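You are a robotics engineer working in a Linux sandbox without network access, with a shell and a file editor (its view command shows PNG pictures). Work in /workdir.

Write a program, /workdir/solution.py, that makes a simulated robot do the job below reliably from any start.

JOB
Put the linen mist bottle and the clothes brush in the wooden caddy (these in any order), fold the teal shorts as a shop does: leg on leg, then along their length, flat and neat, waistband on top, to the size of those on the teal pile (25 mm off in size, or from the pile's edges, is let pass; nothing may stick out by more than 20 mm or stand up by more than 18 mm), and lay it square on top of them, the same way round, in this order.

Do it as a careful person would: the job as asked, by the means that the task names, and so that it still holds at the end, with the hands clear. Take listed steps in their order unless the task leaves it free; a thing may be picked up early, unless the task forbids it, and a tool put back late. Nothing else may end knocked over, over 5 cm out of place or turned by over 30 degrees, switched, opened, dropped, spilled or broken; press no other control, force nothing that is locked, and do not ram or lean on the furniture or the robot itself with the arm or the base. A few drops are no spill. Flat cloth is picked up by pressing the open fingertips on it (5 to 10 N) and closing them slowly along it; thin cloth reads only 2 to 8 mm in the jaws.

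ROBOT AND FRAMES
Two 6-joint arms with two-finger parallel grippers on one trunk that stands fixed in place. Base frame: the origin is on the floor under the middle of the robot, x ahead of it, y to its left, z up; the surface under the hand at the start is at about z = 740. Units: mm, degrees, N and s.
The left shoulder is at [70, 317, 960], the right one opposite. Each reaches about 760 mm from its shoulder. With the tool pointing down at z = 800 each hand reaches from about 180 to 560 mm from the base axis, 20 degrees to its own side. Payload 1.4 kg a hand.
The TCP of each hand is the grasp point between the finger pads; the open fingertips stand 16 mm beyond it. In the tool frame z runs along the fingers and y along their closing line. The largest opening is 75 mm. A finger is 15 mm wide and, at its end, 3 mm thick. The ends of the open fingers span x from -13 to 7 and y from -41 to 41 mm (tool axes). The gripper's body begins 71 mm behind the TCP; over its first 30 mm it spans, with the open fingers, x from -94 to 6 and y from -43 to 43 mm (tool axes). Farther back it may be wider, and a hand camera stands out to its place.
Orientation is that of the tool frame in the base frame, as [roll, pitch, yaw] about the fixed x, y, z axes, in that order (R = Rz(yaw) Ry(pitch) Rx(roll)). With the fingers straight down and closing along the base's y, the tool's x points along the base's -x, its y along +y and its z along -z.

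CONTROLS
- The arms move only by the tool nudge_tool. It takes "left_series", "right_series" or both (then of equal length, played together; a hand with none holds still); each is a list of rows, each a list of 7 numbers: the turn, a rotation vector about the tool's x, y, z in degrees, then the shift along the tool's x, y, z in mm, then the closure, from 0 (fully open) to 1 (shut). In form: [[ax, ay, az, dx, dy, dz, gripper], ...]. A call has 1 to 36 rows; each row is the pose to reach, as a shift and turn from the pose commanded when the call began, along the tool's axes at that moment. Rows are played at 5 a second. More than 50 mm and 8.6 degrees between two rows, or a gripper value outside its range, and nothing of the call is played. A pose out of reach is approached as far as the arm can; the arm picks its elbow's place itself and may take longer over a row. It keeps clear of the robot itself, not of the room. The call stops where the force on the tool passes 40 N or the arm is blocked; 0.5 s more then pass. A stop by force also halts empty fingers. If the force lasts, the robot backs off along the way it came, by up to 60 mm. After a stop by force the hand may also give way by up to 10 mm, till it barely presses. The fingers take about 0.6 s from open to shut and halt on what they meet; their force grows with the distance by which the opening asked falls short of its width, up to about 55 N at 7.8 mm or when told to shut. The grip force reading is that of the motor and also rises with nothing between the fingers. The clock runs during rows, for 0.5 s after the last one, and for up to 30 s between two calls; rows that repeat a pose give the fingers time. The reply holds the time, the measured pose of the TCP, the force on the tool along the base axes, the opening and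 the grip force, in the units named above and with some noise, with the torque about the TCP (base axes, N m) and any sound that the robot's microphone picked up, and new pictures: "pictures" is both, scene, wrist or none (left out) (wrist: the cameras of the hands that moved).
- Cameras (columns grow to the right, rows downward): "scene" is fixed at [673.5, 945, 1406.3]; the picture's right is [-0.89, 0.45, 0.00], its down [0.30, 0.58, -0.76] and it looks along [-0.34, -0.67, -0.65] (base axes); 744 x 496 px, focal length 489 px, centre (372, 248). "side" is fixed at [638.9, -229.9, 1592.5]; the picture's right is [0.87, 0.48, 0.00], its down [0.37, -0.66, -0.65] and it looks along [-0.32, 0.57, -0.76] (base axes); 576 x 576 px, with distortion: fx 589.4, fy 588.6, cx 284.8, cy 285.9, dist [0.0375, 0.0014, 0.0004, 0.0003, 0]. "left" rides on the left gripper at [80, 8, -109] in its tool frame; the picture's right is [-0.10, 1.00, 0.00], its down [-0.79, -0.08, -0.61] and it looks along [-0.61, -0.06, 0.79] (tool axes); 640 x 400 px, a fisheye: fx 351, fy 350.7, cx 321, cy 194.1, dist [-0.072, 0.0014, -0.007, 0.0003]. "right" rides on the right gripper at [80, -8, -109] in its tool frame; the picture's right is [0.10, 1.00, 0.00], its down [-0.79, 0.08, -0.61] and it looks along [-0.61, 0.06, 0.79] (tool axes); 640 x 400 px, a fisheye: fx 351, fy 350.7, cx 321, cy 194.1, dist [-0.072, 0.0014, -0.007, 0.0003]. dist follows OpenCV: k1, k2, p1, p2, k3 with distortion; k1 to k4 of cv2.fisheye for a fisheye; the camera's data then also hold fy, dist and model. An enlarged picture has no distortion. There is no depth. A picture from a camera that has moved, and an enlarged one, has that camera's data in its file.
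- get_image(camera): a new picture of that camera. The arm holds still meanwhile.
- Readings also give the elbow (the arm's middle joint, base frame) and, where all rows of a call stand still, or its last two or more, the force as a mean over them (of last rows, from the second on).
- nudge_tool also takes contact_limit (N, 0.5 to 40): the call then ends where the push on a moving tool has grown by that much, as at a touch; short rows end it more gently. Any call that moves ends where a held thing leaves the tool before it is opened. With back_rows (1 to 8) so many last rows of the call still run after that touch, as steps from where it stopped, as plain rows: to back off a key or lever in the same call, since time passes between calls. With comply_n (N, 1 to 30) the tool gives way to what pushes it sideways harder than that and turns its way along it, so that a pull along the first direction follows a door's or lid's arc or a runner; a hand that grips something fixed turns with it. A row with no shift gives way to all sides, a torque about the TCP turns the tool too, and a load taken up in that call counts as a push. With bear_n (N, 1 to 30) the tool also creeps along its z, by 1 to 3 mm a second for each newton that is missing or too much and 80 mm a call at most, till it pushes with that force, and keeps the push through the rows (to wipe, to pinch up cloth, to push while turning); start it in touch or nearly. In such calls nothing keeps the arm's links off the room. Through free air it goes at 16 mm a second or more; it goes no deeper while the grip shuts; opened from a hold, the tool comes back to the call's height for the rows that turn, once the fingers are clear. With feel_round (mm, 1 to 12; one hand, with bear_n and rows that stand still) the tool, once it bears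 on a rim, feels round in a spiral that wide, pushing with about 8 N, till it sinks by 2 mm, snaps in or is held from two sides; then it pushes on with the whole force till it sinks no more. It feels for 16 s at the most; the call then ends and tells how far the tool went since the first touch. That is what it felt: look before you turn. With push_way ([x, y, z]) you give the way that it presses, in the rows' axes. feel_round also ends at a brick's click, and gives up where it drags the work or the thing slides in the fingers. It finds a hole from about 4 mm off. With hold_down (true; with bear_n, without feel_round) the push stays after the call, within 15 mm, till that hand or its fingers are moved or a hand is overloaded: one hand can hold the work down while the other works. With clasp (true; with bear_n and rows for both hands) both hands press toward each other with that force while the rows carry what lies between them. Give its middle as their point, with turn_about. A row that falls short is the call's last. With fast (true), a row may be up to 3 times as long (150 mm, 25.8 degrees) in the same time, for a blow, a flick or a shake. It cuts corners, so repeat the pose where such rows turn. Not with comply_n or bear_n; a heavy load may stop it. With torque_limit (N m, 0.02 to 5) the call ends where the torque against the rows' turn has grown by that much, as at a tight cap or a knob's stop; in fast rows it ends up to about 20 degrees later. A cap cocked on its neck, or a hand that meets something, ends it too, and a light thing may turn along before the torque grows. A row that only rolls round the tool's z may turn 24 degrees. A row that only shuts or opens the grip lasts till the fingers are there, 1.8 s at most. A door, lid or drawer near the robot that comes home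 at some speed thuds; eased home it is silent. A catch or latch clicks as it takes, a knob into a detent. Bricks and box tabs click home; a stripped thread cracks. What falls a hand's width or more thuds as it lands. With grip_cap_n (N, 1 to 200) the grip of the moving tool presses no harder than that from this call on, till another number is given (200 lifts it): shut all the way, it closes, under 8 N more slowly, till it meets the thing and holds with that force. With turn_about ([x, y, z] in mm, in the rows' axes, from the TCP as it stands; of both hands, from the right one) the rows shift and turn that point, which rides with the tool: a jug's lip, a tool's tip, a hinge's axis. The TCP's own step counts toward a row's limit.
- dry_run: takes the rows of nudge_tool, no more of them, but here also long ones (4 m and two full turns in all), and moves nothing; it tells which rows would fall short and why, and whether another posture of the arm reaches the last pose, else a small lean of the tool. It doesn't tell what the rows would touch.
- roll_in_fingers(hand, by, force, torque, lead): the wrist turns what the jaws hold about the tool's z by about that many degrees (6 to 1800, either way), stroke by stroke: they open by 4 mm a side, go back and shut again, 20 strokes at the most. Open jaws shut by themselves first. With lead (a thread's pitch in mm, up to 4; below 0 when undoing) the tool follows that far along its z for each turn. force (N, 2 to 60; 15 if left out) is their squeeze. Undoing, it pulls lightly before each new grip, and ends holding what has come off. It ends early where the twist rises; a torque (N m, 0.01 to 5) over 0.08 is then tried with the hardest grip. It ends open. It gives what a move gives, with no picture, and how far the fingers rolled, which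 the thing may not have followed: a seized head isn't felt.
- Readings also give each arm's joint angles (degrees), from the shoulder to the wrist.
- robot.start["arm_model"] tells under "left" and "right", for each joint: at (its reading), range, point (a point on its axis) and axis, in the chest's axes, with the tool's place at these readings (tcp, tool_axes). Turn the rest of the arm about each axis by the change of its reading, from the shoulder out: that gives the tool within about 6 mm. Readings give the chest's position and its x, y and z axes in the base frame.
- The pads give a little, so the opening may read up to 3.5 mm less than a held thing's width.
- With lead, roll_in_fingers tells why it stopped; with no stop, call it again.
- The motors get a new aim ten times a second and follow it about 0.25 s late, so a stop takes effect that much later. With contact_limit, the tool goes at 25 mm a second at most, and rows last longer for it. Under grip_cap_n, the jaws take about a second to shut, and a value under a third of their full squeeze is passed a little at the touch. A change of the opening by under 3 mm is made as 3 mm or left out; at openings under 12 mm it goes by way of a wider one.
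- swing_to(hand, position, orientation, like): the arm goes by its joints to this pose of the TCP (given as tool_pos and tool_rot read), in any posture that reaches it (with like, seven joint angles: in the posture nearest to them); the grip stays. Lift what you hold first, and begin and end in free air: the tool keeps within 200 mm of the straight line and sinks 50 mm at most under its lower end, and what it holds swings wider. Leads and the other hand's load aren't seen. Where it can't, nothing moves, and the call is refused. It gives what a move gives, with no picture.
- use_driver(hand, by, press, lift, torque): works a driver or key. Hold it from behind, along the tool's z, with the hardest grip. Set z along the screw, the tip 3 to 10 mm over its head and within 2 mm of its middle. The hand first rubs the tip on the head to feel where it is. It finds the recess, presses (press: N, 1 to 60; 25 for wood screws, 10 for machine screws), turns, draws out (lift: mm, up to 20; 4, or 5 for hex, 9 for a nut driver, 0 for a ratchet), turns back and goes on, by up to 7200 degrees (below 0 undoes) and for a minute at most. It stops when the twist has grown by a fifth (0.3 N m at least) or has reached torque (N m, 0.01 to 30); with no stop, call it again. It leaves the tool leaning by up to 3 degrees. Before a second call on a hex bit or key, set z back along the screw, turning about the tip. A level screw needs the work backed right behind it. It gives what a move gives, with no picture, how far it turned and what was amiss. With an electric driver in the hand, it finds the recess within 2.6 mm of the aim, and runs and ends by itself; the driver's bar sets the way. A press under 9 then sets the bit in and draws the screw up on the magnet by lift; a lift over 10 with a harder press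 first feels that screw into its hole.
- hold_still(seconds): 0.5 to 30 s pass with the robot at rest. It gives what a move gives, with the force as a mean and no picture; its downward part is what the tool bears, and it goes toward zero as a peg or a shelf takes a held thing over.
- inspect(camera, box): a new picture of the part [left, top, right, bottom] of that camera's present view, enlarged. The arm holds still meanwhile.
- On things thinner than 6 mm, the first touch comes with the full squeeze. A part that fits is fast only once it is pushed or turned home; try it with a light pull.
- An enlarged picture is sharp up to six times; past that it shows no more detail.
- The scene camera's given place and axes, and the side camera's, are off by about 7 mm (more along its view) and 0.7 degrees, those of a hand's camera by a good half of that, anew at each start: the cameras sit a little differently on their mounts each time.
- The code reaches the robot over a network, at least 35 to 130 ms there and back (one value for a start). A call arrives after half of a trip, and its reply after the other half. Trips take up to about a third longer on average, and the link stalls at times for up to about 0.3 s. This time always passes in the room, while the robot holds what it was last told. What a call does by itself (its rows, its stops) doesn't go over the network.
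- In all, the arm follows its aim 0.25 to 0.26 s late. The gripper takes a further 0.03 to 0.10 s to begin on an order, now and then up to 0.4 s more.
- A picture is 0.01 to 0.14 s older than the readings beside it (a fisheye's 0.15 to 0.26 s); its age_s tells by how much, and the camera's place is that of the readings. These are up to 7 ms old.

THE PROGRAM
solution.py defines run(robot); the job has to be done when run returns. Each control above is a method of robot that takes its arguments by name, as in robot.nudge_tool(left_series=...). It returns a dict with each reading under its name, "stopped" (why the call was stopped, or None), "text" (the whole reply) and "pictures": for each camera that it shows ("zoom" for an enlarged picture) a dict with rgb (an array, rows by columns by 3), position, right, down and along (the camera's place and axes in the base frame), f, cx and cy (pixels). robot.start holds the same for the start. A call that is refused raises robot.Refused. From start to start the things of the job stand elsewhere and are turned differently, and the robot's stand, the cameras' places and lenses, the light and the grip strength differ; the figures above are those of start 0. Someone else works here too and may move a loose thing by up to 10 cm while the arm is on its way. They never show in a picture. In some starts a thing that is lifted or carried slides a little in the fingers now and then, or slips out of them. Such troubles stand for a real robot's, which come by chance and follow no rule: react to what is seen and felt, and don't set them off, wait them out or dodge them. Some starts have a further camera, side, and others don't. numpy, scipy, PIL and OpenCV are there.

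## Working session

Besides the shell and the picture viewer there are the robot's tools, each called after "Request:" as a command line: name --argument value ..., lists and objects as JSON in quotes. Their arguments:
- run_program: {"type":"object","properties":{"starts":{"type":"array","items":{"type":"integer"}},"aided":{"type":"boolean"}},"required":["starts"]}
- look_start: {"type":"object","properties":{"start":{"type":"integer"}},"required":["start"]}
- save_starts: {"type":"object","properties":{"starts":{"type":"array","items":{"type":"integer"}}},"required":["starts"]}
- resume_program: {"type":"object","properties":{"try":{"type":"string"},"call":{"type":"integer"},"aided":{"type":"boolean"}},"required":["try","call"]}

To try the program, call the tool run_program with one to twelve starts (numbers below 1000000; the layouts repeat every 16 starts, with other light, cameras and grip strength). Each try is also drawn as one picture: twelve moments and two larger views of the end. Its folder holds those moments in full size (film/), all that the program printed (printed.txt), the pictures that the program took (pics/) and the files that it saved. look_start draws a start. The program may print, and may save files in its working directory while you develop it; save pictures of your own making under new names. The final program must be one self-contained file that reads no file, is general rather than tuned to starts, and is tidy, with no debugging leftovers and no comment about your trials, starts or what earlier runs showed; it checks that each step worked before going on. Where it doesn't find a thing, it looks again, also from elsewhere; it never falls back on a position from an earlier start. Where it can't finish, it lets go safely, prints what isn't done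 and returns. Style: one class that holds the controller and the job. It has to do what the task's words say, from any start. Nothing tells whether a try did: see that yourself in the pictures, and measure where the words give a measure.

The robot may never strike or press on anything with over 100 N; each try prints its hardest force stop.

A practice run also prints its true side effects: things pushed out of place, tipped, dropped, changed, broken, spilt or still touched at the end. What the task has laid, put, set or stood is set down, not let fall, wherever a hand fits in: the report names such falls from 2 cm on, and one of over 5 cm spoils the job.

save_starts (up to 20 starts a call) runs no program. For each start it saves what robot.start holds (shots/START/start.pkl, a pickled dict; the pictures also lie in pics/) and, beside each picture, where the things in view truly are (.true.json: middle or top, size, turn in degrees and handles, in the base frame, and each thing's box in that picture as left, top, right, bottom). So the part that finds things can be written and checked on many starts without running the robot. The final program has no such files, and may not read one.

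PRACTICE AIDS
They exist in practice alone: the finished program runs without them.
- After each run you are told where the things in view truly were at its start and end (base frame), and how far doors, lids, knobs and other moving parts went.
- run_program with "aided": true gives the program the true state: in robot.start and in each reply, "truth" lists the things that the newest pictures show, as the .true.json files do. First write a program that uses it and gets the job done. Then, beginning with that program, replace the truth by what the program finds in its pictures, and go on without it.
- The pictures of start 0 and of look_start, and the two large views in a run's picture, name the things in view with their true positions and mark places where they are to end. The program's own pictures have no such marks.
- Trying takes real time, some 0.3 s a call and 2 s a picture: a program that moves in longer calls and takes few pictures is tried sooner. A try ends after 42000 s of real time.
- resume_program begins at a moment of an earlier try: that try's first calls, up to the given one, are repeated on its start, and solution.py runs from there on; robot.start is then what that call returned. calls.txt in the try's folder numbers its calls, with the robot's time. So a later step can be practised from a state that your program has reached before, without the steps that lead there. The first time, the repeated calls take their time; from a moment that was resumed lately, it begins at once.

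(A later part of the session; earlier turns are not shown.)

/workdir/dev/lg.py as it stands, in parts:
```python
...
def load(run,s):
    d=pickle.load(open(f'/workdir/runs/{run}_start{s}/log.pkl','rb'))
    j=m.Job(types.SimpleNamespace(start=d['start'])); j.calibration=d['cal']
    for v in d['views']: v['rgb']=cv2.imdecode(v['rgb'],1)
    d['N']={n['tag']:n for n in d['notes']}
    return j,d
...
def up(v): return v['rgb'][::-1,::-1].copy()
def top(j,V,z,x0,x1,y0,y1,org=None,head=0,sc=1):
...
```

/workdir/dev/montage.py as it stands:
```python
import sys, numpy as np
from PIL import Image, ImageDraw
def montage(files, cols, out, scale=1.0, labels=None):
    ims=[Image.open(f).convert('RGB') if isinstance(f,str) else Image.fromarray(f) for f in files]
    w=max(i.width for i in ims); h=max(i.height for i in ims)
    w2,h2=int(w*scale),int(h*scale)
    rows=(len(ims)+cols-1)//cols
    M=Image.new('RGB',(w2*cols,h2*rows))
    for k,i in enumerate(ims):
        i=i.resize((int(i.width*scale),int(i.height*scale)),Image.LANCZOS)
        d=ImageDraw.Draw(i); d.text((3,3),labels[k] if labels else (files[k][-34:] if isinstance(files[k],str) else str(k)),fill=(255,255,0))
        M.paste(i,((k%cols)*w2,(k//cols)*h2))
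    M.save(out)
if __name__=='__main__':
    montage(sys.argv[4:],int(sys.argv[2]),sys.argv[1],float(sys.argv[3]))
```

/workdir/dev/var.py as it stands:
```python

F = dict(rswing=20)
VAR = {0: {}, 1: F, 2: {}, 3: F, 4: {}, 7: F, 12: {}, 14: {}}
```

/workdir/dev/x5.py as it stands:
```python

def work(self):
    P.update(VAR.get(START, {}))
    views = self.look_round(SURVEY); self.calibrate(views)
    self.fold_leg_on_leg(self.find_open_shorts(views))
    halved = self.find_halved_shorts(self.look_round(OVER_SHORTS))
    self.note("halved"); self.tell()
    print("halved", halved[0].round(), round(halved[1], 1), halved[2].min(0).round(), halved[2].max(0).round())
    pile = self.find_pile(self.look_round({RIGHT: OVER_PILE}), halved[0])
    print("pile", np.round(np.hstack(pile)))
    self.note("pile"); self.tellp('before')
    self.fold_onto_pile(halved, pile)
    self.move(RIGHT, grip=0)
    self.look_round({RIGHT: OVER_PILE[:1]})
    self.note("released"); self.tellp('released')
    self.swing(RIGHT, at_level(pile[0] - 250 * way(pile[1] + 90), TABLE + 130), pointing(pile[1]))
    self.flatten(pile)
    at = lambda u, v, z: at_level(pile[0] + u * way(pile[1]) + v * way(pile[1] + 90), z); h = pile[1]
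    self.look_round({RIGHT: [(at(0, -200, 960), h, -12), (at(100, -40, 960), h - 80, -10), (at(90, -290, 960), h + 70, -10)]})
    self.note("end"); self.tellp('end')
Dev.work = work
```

View /workdir/dev/m2.png

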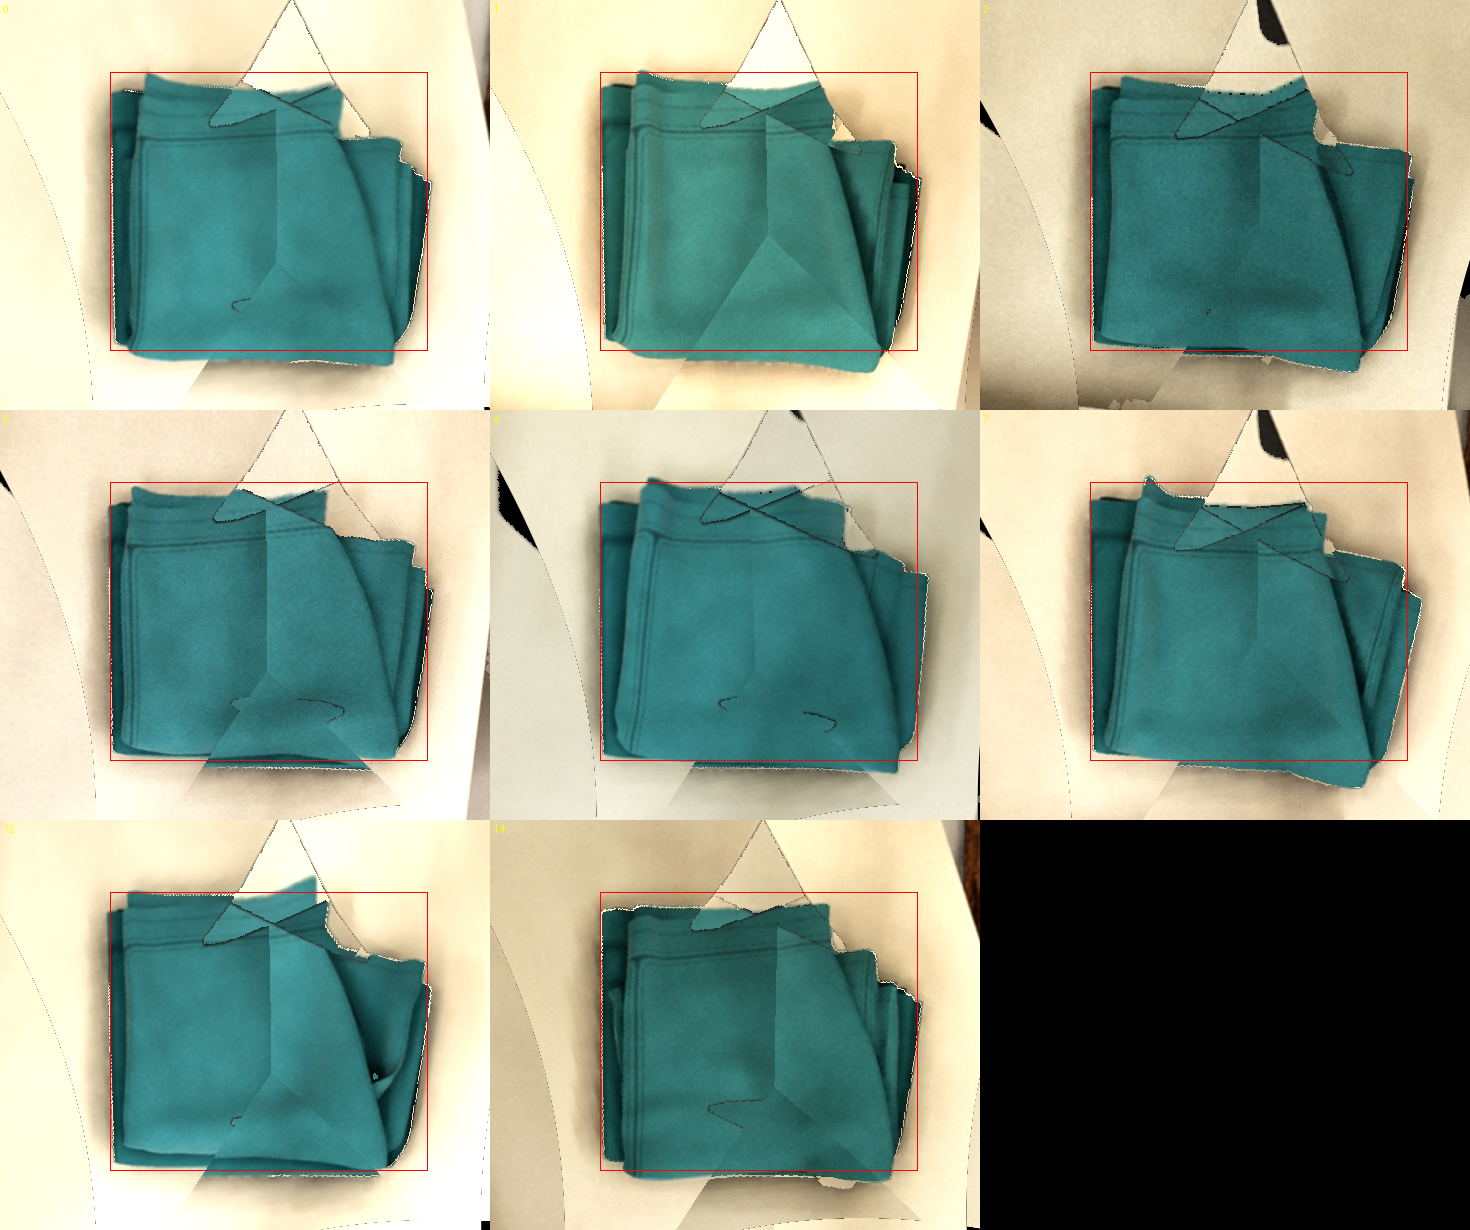

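```bash
cd /workdir
cd dev; cat > t19.py <<'E'
from lg import *
ims=[]
j,d=load('053',12); n=d['N']['halved']; V=d['views'][n['views']-5:n['views']]
ims.append(cv2.resize(top(j,V,746,190,790,-120,380),(333,400))); ims[0]=np.pad(ims[0],((0,0),(0,307),(0,0)))
print(n['truth']['teal shorts'][0])
ims.append(up(V[2]))
for s in (12,1):
    j,d=load('053',s); n=d['N']['end']; ims+=[up(v) for v in d['views'][n['views']-2:n['views']]]
montage([np.clip(i*1.4,0,255).astype('u1') for i in ims],2,'m2.png',1,list('abcdef'))
E
python3 t19.py
```

```text
{'name': 'teal shorts', 'centre': [493.0, 176.0, 747.0], 'corners': [[733.0, 306.0, 745.0], [261.0, 281.0, 744.0], [257.0, 3.0, 744.0], [734.0, 116.0, 745.0]], 'top_z': 764.0, 'own_corners': [[247.0, 56.0, 741.0], [257.0, 3.0, 744.0], [734.0, 116.0, 745.0], [689.0, 212.0, 741.0]], 'lies_open': 0.49, 'neck': [733.0, 306.0, 745.0]}
```

View /workdir/dev/m2.png

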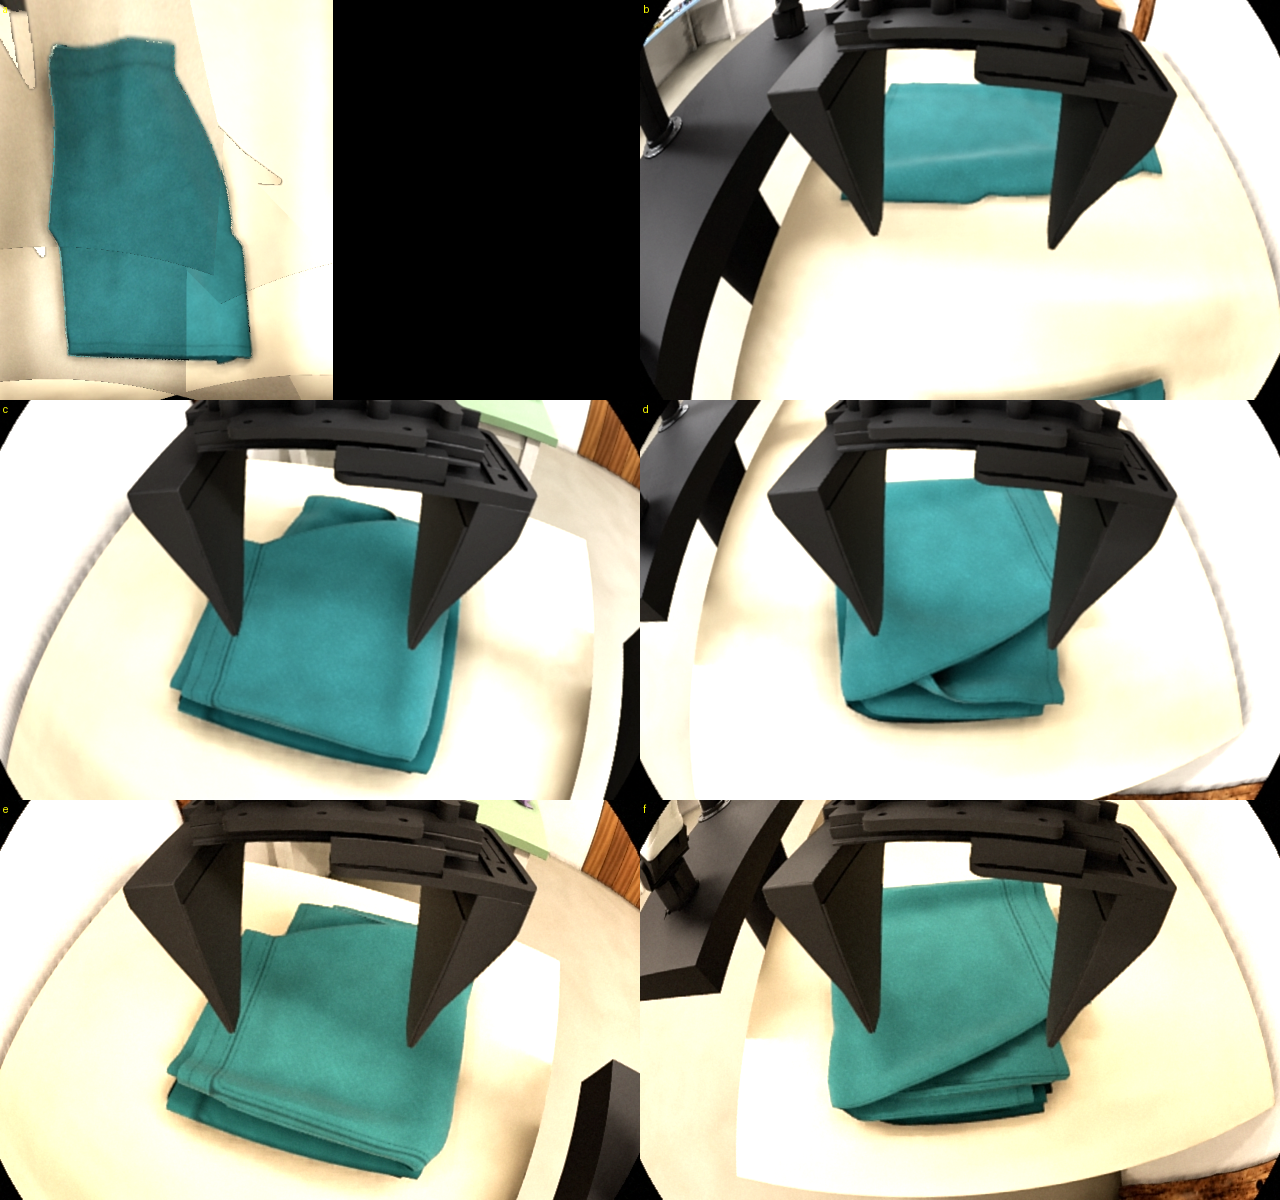

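```bash
cd /workdir; wc -l src/*.py dev/tail.py dev/var.py dev/x5.py; cat src/g_fold.py
```

```text
  107 src/a_head.py
   92 src/b_arm.py
   99 src/c_move.py
  177 src/d_see.py
  108 src/e_find.py
  162 src/f_things.py
  136 src/g_fold.py
   25 src/h_run.py
   86 dev/tail.py
    3 dev/var.py
   21 dev/x5.py
 1016 total

    # ---- the shorts ----

    def fold_leg_on_leg(self, shorts):
        """Take the shorts by their centre line, let both legs hang together and lay them down."""
        heading, hem, crotch, waist, _ = shorts
        ahead, left = way(heading), way(heading + 90)

        # The left hand lifts the crotch, which stands the inner edges of both legs face to face.
        self.rest(RIGHT)
        seam, slanted = hem + 77 * ahead, pointing(heading - 10, 0, 38)
        self.swing(LEFT, at_level(crotch + 20 * ahead, TABLE + 75), pointing(heading))
        self.swing(RIGHT, at_level(seam - 62 * left, TABLE + 106), slanted)
        self.move(LEFT, at_level(crotch + 20 * ahead, TABLE + 16), grip=0.42)
        self.pinch(LEFT)
        self.note("crotch")
        self.move(LEFT, at_level(crotch + 50 * ahead, TABLE + 83), pointing(heading, -6), speed=100)
        self.catch_up()

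        # The right hand takes both edges near the hem, the left hand goes on to the waistband.
        self.follow([{RIGHT: (at_level(seam - 24 * left, TABLE + 76), slanted, 0.15)},
                     {RIGHT: (at_level(seam + P["bite"] * left, TABLE + 26), slanted, 0.15)}], speed=150)
        self.move(RIGHT, grip=1)
        self.note("seam", RIGHT)
        self.move(LEFT, at_level(crotch + 45 * ahead, TABLE + 42), pointing(heading, -6, -10), speed=150)
        self.move(LEFT, grip=0.6)
        reaching = pointing(heading, 42)
        self.follow([{LEFT: (at_level(crotch + 60 * ahead + 8 * left, TABLE + 85), pointing(heading, -6, -18), 0.6)},
                     {LEFT: (at_level(crotch + 130 * ahead + 15 * left, TABLE + 115), pointing(heading, 0, -15), 0.25)},
                     {LEFT: (at_level(waist - 62 * ahead, TABLE + 98), reaching, 0.25)},
                     {LEFT: (at_level(waist - 22 * ahead, TABLE + 23), reaching, 0.25)}], speed=170)
        self.pinch(LEFT)
        self.note("waist", LEFT)

        span = np.linalg.norm(waist - hem) - 58

        def held(tip, yaw, roll=30, slack=0, slant=0, droop=-4):
            level = np.sqrt((span - slack) ** 2 - droop ** 2)
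            return {RIGHT: (tip, pointing(yaw, 0, slant), 1),
                    LEFT: (tip + level * way(yaw) - droop * UP, turn(-roll * way(yaw)) @ pointing(yaw, 42), 1)}

        self.follow([held(at_level(seam - 15 * ahead, TABLE + 59), heading, 10, 7, 32)], speed=150)
        self.catch_up()
        start, end = np.array([250, -170, 0]), np.array([290, 235, 0])

        def laying(share):
            z, droop = (np.interp(share, [0, 0.18, 0.5, 1], values) for values in ([315, 268, 190, 16], [59, 61, 40, -4]))
            return held(at_level(start + share * (end - start), TABLE + z), 21 - 13 * share, droop=droop)

        self.follow([held(np.array([262, 20, TABLE + 174]), 12, 30, 0, 12), laying(0)])
        self.reading = self.robot.hold_still(seconds=P["wait"])
        self.note("hang")
        self.follow([laying(share) for share in np.linspace(0, 1, 19)[1:]], speed=230)
        self.note("laid")
        self.follow([{hand: (*self.goal[hand][:2], 0.55) for hand in HANDS}])
        ways = {LEFT: ([0, 25, 35], [0, 40, 70], [-10, 40, 140]), RIGHT: ([0, 18, 25], [0, 5, 60], [-10, -50, 130])}
        self.follow([{hand: (self.goal[hand][0] + ways[hand][step], self.goal[hand][1], grip) for hand in HANDS}
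                     for step, grip in enumerate((0.55, 0.55, 0))])

    def pleat(self, hand, spot, heading, swing, least):
        """Pinch the cloth up into a pleat that runs across the heading, till the jaws hold
        at least this thickness."""
        yaw = heading - 90
        while self.joints_for(hand, at_level(spot, TABLE), pointing(yaw, swing))[5] > self.arms[hand]["range"][5, 1] - 8:
            yaw += 2
        self.swing(hand, at_level(spot, TABLE + 80), pointing(yaw, swing))
        for more in (0, 2, 4):
            self.move(hand, at_level(spot, TABLE + 28), grip=1 - P["opening"] / OPENING)
            self.pinch(hand, P["force"] + more)
            self.note("pleat", hand)
            if self.gap(hand) + 0.035 * self.reading[hand + "_gripper_force"] > least:
                break
            self.move(hand, grip=0.1)
        return self.pose(hand)[0]

    def fold_onto_pile(self, halved, pile):
        """Take the shorts by both ends of the cross fold, let the halves hang together, lay them
        down aslant over the pile's corner with the waistband on top, and turn them square."""
        corner, heading, cloth = halved
        ahead, left = way(heading), way(heading + 90)
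        below = P["below"]
        width = np.percentile(cloth[np.abs(cloth[:, 0] - below) < 6, 1], 99)
        tip = self.pleat(LEFT, corner - below * ahead - 22 * left, heading, 40, 4)
        other = self.pleat(RIGHT, corner - (below + P["skew"]) * ahead - (width - P["inset"]) * left, heading, -25, 7.3)
        span = np.linalg.norm((tip - other)[:2]) + P["taut"]

        def held(tip, yaw, z, rolls=(30, 30), swing=P["rswing"]):
            tip = at_level(tip, z)
            tools = [turn(-roll * way(yaw + 90)) @ pointing(yaw - 90, ahead) for roll, ahead in zip(rolls, (42, swing))]
            return {LEFT: (tip, tools[0], 1), RIGHT: (tip - span * way(yaw + 90), tools[1], 1)}

        def reach(hand, point):
            return np.linalg.norm((point - self.arms[hand]["points"][0])[:2])

        self.follow([held(tip, heading, TABLE + 80, (0, 0), -20)], speed=150)
        self.catch_up()
        self.note("lifted", RIGHT)
        end = pile[0] + P["u"] * way(pile[1]) - P["v"] * way(pile[1] + 90)
        stop, high, low = end + P["pull"] * way(pile[1]), P["high"], P["low"]
        for stroke, yaw in ((stroke, pile[1] + more) for stroke in range(P["stroke"], 220, -10) for more in range(P["least"], 66, 3)):
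            start = stop + stroke * way(yaw)
            if reach(LEFT, start) < 750 and reach(RIGHT, start - span * way(yaw + 90)) < P["reach"]:
                break
        rolls = np.interp(stop[0], [290, 350], [5, 25]), 30
        print("plan", end.round(), round(pile[1], 1), round(yaw), stroke, "span", round(span), "width", round(width))
        self.follow([held(tip + 70 * ahead - 60 * left, heading, TABLE + 240, (15, 15), 0), held(start, yaw, high)])
        self.reading = self.robot.hold_still(seconds=P["wait"])
        self.note("hang2", RIGHT); self.tellp("hang2")
        self.follow([held(start + share * (stop - start), yaw, np.interp(share, [0, P["s2"], 1], [high, high - P["d2"], low]),
                          (np.interp(share, [0.5, 1], [30, rolls[0]]), 30))
                     for share in np.linspace(0, 1, 15)[1:]], speed=230)
        self.note("laid2", RIGHT); self.tellp("laid2")
        last = pile[1] - P["lag"]
        self.follow([held(stop, now, low - 2, rolls) for now in np.linspace(yaw, last, int((yaw - last) / 3.2) + 2)[1:]])
        self.note("swung", RIGHT); self.tellp("swung")
        self.follow([held(end, pile[1] + P["final"], low - 2, rolls, 0)], speed=100)
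        self.note("turned", RIGHT); self.tellp("turned")
        ahead, left = way(pile[1]), way(pile[1] + 90)
        self.follow([{hand: (*self.goal[hand][:2], 0.7) for hand in HANDS}])
        ways = {LEFT: (35 * UP - 15 * ahead + 30 * left, 110 * UP - 15 * ahead + 100 * left),
                RIGHT: (40 * UP - 28 * ahead, 110 * UP - 40 * ahead)}
        self.follow([{hand: (self.goal[hand][0] + ways[hand][step], self.goal[hand][1], 0.7) for hand in HANDS}
                     for step in (0, 1)], speed=120)
        self.move(LEFT, grip=0)
        self.rest(LEFT)

    def flatten(self, pile):
        """Press the cross fold flat with the shut fingertips."""
        corner, heading, _, _ = pile
        self.move(RIGHT, grip=1)
        for across in (265, 225, 185, 145, 105, 65, 25):
            spot = corner + P["pu"] * way(heading) - across * way(heading + 90)
            self.follow([{RIGHT: (at_level(spot, TABLE + z), pointing(heading), 1)} for z in (95, 55)])
            self.press(RIGHT, 12)
            self.move(RIGHT, at_level(spot, TABLE + 95))
        self.move(RIGHT, at_level(spot, TABLE + 160), grip=0)
```

```bash
cd /workdir; cat src/a_head.py src/b_arm.py src/c_move.py
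```

```text
"""Put the bottle and the brush in the caddy, fold the teal shorts and lay them on the teal pile.

Units are mm, degrees and N, in the base frame. A hand's pose is the place of its fingertips
and its tool axes, corrected by a calibration that the program makes from its own pictures.
"""
import cv2
import numpy as np
from scipy import ndimage
from scipy.spatial import cKDTree
from scipy.spatial.transform import Rotation

LEFT, RIGHT = HANDS = ("left", "right")
UP = np.array([0.0, 0.0, 1.0])
TABLE = 740.0
CLOTH = TABLE + 4       # height of the edge of cloth that lies flat
TIP = 16.0              # from the grasp point to the fingertips
OPENING = 75.0
JOINTS = [0, 1, 3, 4, 5, 6]
CELL = 2.0              # the table top is mapped in cells of this size
GRID = np.moveaxis(np.mgrid[180:840:CELL, -700:700:CELL], 0, -1)

BOTTLE, SHOULDER = 40.0, 78.0       # the bottle's diameter and the height of its shoulder
BRUSH = (90.0, 36.0, 28.0)
CADDY = (150.0, 130.0, 35.0)
CADDY_FLOOR, CADDY_WALL = TABLE + 6, 8.0

# An arm's calibration: six joint offsets, the sag of shoulder, elbow and wrist per N m of
# weight, the turn and shift of the hand camera on its mount, and a shift of the whole arm.
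USUAL = np.r_[np.zeros(6), 0.07, 0.0, 1.0, np.zeros(9)]
SPREAD = np.r_[0.7, 0.8, 1.4, 2.5, 1.8, 3.0, 0.05, 0.1, 0.3, [0.3] * 3, [4.0] * 3, [20.0] * 3]

# Where the hands look from: fingertips, yaw and forward swing.
REST = {LEFT: ((260, 470, 1000), 10, 0), RIGHT: ((290, -380, 1000), 0, 0)}
WATCH = ((390, 120, 980), 65, 38)       # from here the right hand keeps the caddy in sight
SURVEY = {LEFT: [REST[LEFT], ((270, 230, 980), 0, 0), ((400, 230, 1000), 0, 15), ((420, 290, 960), -90, 0),
                 ((360, 20, 930), 60, 0), ((470, 120, 860), -60, 0)],
          RIGHT: [((420, -170, 960), 90, 0), ((370, -80, 1000), 10, 15), ((270, -30, 980), 0, 0),
                  ((450, 0, 860), -30, 0), ((330, 80, 900), 70, 0), WATCH]}
OVER_SHORTS = {LEFT: SURVEY[LEFT][1:3], RIGHT: SURVEY[RIGHT][:3]}
OVER_PILE = [REST[RIGHT], ((450, -280, 960), -80, 0), ((400, -450, 960), 70, 0)]
OVER_THINGS = [REST[LEFT], ((400, 480, 960), 100, 0), ((380, 400, 980), 30, 0), ((270, 330, 1000), 30, 0),
               ((330, 600, 980), -40, 0)]


def way(azimuth):
    """The level unit vector at an azimuth."""
    return np.array([np.cos(np.radians(azimuth)), np.sin(np.radians(azimuth)), 0.0])


def azimuth(vector):
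    return np.degrees(np.arctan2(vector[1], vector[0]))


def turn(vector):
    """The rotation matrix of a rotation vector."""
    return cv2.Rodrigues(np.radians(np.asarray(vector, float)))[0]


def turn_vector(matrix):
    return Rotation.from_matrix(matrix).as_rotvec(degrees=True)


def pointing(yaw=0.0, ahead=0.0, aside=0.0):
    """Tool axes with the fingers down and the camera looking along yaw; the fingers then lean
    to their left by aside and are swung forward by ahead."""
    return turn(yaw * UP) @ turn([0, -ahead, 0]) @ turn([aside, 0, 0]) @ np.diag([-1.0, 1.0, -1.0])


def at_level(points, z):
    """The points, or the point, at the height z."""
    flat = np.asarray(points, float)[..., :2]
    return np.concatenate([flat, np.full_like(flat[..., :1], z)], -1)


def between(stations, step):
    """The stations after the first, each {hand: (tip, tool, grip)}, with as many more on the
    straight lines between them as keep every move within step and the turn that a row allows."""
    rows = []
    for last, new in zip(stations, stations[1:]):
        moves = {hand: (tip - last[hand][0], turn_vector(last[hand][1].T @ tool), grip - last[hand][2])
                 for hand, (tip, tool, grip) in new.items()}
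        count = max(int(max(np.linalg.norm(shift) / step, np.linalg.norm(spin) / 8)) + 1
                    for shift, spin, _ in moves.values())
        rows += [{hand: (last[hand][0] + share * shift, last[hand][1] @ turn(share * spin),
                         last[hand][2] + share * closing) for hand, (shift, spin, closing) in moves.items()}
                 for share in np.arange(1, count + 1) / count]
    return rows


def nearest_heading(heading, to, period):
    """Of the headings that differ from one by whole periods, the one nearest to another."""
    return to + (heading - to + period / 2) % period - period / 2


def largest(mask):
    """The largest connected part of a mask; all of it, if there is none."""
    labels = ndimage.label(mask)[0]
    return labels == np.bincount(labels.ravel(), labels.ravel() > 0).argmax()


def slopes_of(function, values):
    """A function's result and its slopes by each of the values."""
    result = function(values)
    return result, np.stack([(function(values + step) - result) / 0.05
                             for step in 0.05 * np.eye(len(values))], -1)


class Job:
    def __init__(self, robot):
        self.robot = robot
        self.reading = robot.start
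        self.arms = {hand: self.read_model(robot.start, hand) for hand in HANDS}
        self.calibration = {hand: USUAL.copy() for hand in HANDS}
        self.goal = {hand: (*self.pose(hand), 0.0) for hand in HANDS}           # the true pose that is wanted
        self.ordered = {hand: (*self.read_pose(hand), 0.0) for hand in HANDS}   # the pose asked of the robot
        self.caddy = self.watched = None    # its middle and heading; those as the right hand sees them
        self.bottle = None                  # where it stands in the caddy

    # ---- the arms' geometry ----

    @staticmethod
    def read_model(start, hand):
        model = start["arm_model"][hand]
        chest, axes = np.array(start["chest position"]), np.array(start["chest axes"])
        spin = np.array(model["axis"])[JOINTS] @ axes
        return {"at": np.array(model["at"])[JOINTS], "range": np.array(model["range"])[JOINTS],
                "points": np.array(model["point"])[JOINTS] @ axes + chest,
                "axes": spin / np.linalg.norm(spin, axis=1, keepdims=True),
                "tcp": np.array(model["tcp"]) @ axes + chest,
                "tool": Rotation.from_matrix((np.array(model["tool_axes"]) @ axes).T).as_matrix()}

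    def forward(self, hand, joints):
        """Fingertips, tool axes, joint axes and joint points for these joint angles."""
        arm = self.arms[hand]
        frame, shift, axes, points = np.eye(3), np.zeros(3), [], []
        for axis, point, angle in zip(arm["axes"], arm["points"], joints - arm["at"]):
            axes.append(frame @ axis)
            points.append(frame @ point + shift)
            step = turn(axis * angle)
            shift = frame @ (point - step @ point) + shift
            frame = frame @ step
        tool = frame @ arm["tool"]
        return frame @ arm["tcp"] + shift + TIP * tool[:, 2], tool, np.array(axes), np.array(points)

    def solve(self, hand, tip, tool, elbow):
        """Joint angles that put the fingertips at tip, with the axes as near to tool as the
        joints allow and the elbow bent by at least that much; and by how far they miss."""
        arm = self.arms[hand]
        low, high = arm["range"][:, 0] + 7, arm["range"][:, 1] - 7
        low[2] = elbow
        joints = np.array([azimuth(tip - arm["points"][0]) * arm["axes"][0, 2], 50, 70, 50, 90, 0])
        lever, aim = 120.0, np.array(tip, float)
        for count in range(60):
            now, axes, spins, points = self.forward(hand, joints)
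            settled = count >= 12
            aim += 0.7 * settled * (tip - now)
            error = np.r_[aim - now, lever * cv2.Rodrigues(tool @ axes.T)[0].ravel()]
            slope = np.vstack([np.cross(spins, now - points).T, lever * spins.T])
            damping = (0.3 if settled else 0.05) * lever ** 2 * np.eye(6)
            free = np.ones(6, bool)
            for _ in range(3):
                part = slope * free
                step = np.degrees(np.linalg.solve(part.T @ part + damping, part.T @ error))
                free &= ~((joints <= low) & (step < 0) | (joints >= high) & (step > 0))
            if np.abs(step).max() < 0.02 and np.linalg.norm(tip - now) < 0.2:
                break
            joints = np.clip(joints + step * min(1, 25 / (np.abs(step).max() + 1e-9)), low, high)
        return joints, np.linalg.norm(tip - self.forward(hand, joints)[0])

    def posture(self, hand, tip, tool):
        """As solve; the arm is stretched out only where it has to be."""
        joints, miss = self.solve(hand, tip, tool, 36)
        if miss > 1 or self.forward(hand, joints)[1][2, 2] > -0.45:
            joints, miss = self.solve(hand, tip, tool, 22)
        return joints, miss

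    def corrected(self, hand, joints, tip, tool, calibration, sense=1):
        """The true pose for a pose as read; with sense -1 the other way round."""
        tip0, tool0, axes, points = self.forward(hand, joints)
        torque = np.zeros(6)
        for middle, mass, borne in (((points[1] + points[2]) / 2, 1.5, 2),
                                    ((points[2] + points[3]) / 2, 1.2, 3),
                                    ((points[4] + tip0) / 2, 1.3, 6)):
            torque[:borne] += (axes * np.cross(middle - points, -9.81e-3 * mass * UP)).sum(1)[:borne]
        slack = calibration[:6] + np.r_[0, calibration[6:9], calibration[8], 0] * torque
        tip1, tool1 = self.forward(hand, joints + sense * slack)[:2]
        return tip + tip1 - tip0 + sense * calibration[15:], tool1 @ tool0.T @ tool

    def read_joints(self, hand):
        return np.array(self.reading[hand + "_joint angles"])[JOINTS]

    def read_pose(self, hand):
        tool = Rotation.from_euler("xyz", self.reading[hand + "_tool_rot"], degrees=True).as_matrix()
        return np.array(self.reading[hand + "_tool_pos"]) + TIP * tool[:, 2], tool

    def pose(self, hand):
        return self.corrected(hand, self.read_joints(hand), *self.read_pose(hand),
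                              self.calibration[hand])


    # ---- moving ----

    def gap(self, hand):
        return self.reading[hand + "_finger_gap"]

    def joints_for(self, hand, tip, tool):
        """The joint readings at which the fingertips truly are at tip, with axes near to tool."""
        joints = self.posture(hand, tip, tool)[0]
        return self.posture(hand, *self.corrected(hand, joints, tip, tool, self.calibration[hand], -1))[0]

    def follow(self, stations, speed=200, **options):
        """Move on straight lines through stations, each {hand: (tip, tool, grip)}.
        Tells whether the hands got to the last one."""
        rows = [{hand: (*self.forward(hand, self.joints_for(hand, tip, tool))[:2], grip)
                 for hand, (tip, tool, grip) in station.items()}
                for station in between([self.goal, *stations], speed / 5)]
        rows = between([self.ordered, *rows], 47)
        for chunk in (rows[first:first + 36] for first in range(0, len(rows), 36)):
            series = {hand + "_series": [self.row(hand, *row[hand]) for row in chunk] for hand in chunk[0]}
            self.reading = self.robot.nudge_tool(**series, **options)
            self.ordered.update(chunk[-1])
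            if self.reading["stopped"] or any("out of reach" in key for key in self.reading):
                for hand, (_, _, grip) in chunk[-1].items():
                    self.ordered[hand] = (*self.read_pose(hand), grip)
                    self.goal[hand] = (*self.pose(hand), grip)
                return False
        self.goal.update(stations[-1])
        return True

    def row(self, hand, tip, tool, grip):
        """A pose as a row of nudge_tool."""
        last_tip, last_tool, _ = self.ordered[hand]
        shift = tip - last_tip - TIP * (tool - last_tool)[:, 2]
        return np.r_[turn_vector(last_tool.T @ tool), last_tool.T @ shift, np.clip(grip, 0, 1)].tolist()

    def passable(self, hand, tips, tool):
        """Tells whether an arm gets to these places without meeting the robot."""
        rows = [self.row(hand, *self.forward(hand, self.joints_for(hand, tip, tool))[:2], 0) for tip in tips]
        return "would meet" not in self.robot.dry_run(**{hand + "_series": rows})["text"]

    def move(self, hand, tip=None, tool=None, grip=None, **options):
        """Move one hand; what is left out stays as it is."""
        station = (old if new is None else new for old, new in zip(self.goal[hand], (tip, tool, grip)))
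        return self.follow([{hand: tuple(station)}], **options)

    def swing(self, hand, tip, tool):
        """Take a hand through free air by its joints, or else on a straight line."""
        tip, grip = np.array(tip, float), self.goal[hand][2]
        joints = self.joints_for(hand, tip, tool)
        read_tip, read_tool = self.forward(hand, joints)[:2]
        try:
            self.reading = self.robot.swing_to(
                hand=hand, position=(read_tip - TIP * read_tool[:, 2]).tolist(), like=np.insert(joints, 2, 0).tolist(),
                orientation=Rotation.from_matrix(read_tool).as_euler("xyz", degrees=True).tolist())
        except self.robot.Refused:
            return self.move(hand, tip, tool)
        if self.reading["stopped"]:
            self.goal[hand], self.ordered[hand] = (*self.pose(hand), grip), (*self.read_pose(hand), grip)
            return False
        self.goal[hand], self.ordered[hand] = (tip, tool, grip), (read_tip, read_tool, grip)
        return True

    def rest(self, hand):
        tip, yaw, ahead = REST[hand]
        if np.linalg.norm(self.goal[hand][0] - tip) > 1:
            self.swing(hand, tip, pointing(yaw, ahead))

    def reckon(self, hand, shift):
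        """Take note that the robot has shifted a hand's aim by itself."""
        for poses in (self.goal, self.ordered):
            poses[hand] = (poses[hand][0] + shift, *poses[hand][1:])

    def catch_up(self):
        """In free air the hands come to rest near their aims; this tells where those really are."""
        for hand in HANDS:
            off = self.read_pose(hand)[0] - self.ordered[hand][0]
            if np.linalg.norm(off) > 3.5:
                self.reckon(hand, off)

    def press(self, hand, force):
        """Bear straight down with the fingertips."""
        down = -self.ordered[hand][1].T @ UP
        done = self.follow([{hand: self.goal[hand]}] * 9, bear_n=force, push_way=down.tolist())
        if done:
            self.reckon(hand, UP * (self.read_pose(hand)[0][2] - self.ordered[hand][0][2] - 3))

    def pinch(self, hand, force=8):
        """Press the open fingertips on cloth and close them slowly along it."""
        self.press(hand, force)
        tip, tool, _ = self.goal[hand]
        along = np.cross(tool[:, 1], UP)
        for _ in range(3):
            now = 1 - self.gap(hand) / OPENING
            grips = np.linspace(now, 0.84, int(max(0.84 - now, 0) * OPENING / 6) + 2)[1:]
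            # Rows that only close wait for the fingers, so each of them also moves the hand a little.
            if now > 0.79 or self.follow([{hand: (tip + count % 2 * along, tool, grip)} for count, grip in enumerate(grips)]):
                break
        self.move(hand, grip=1)
```

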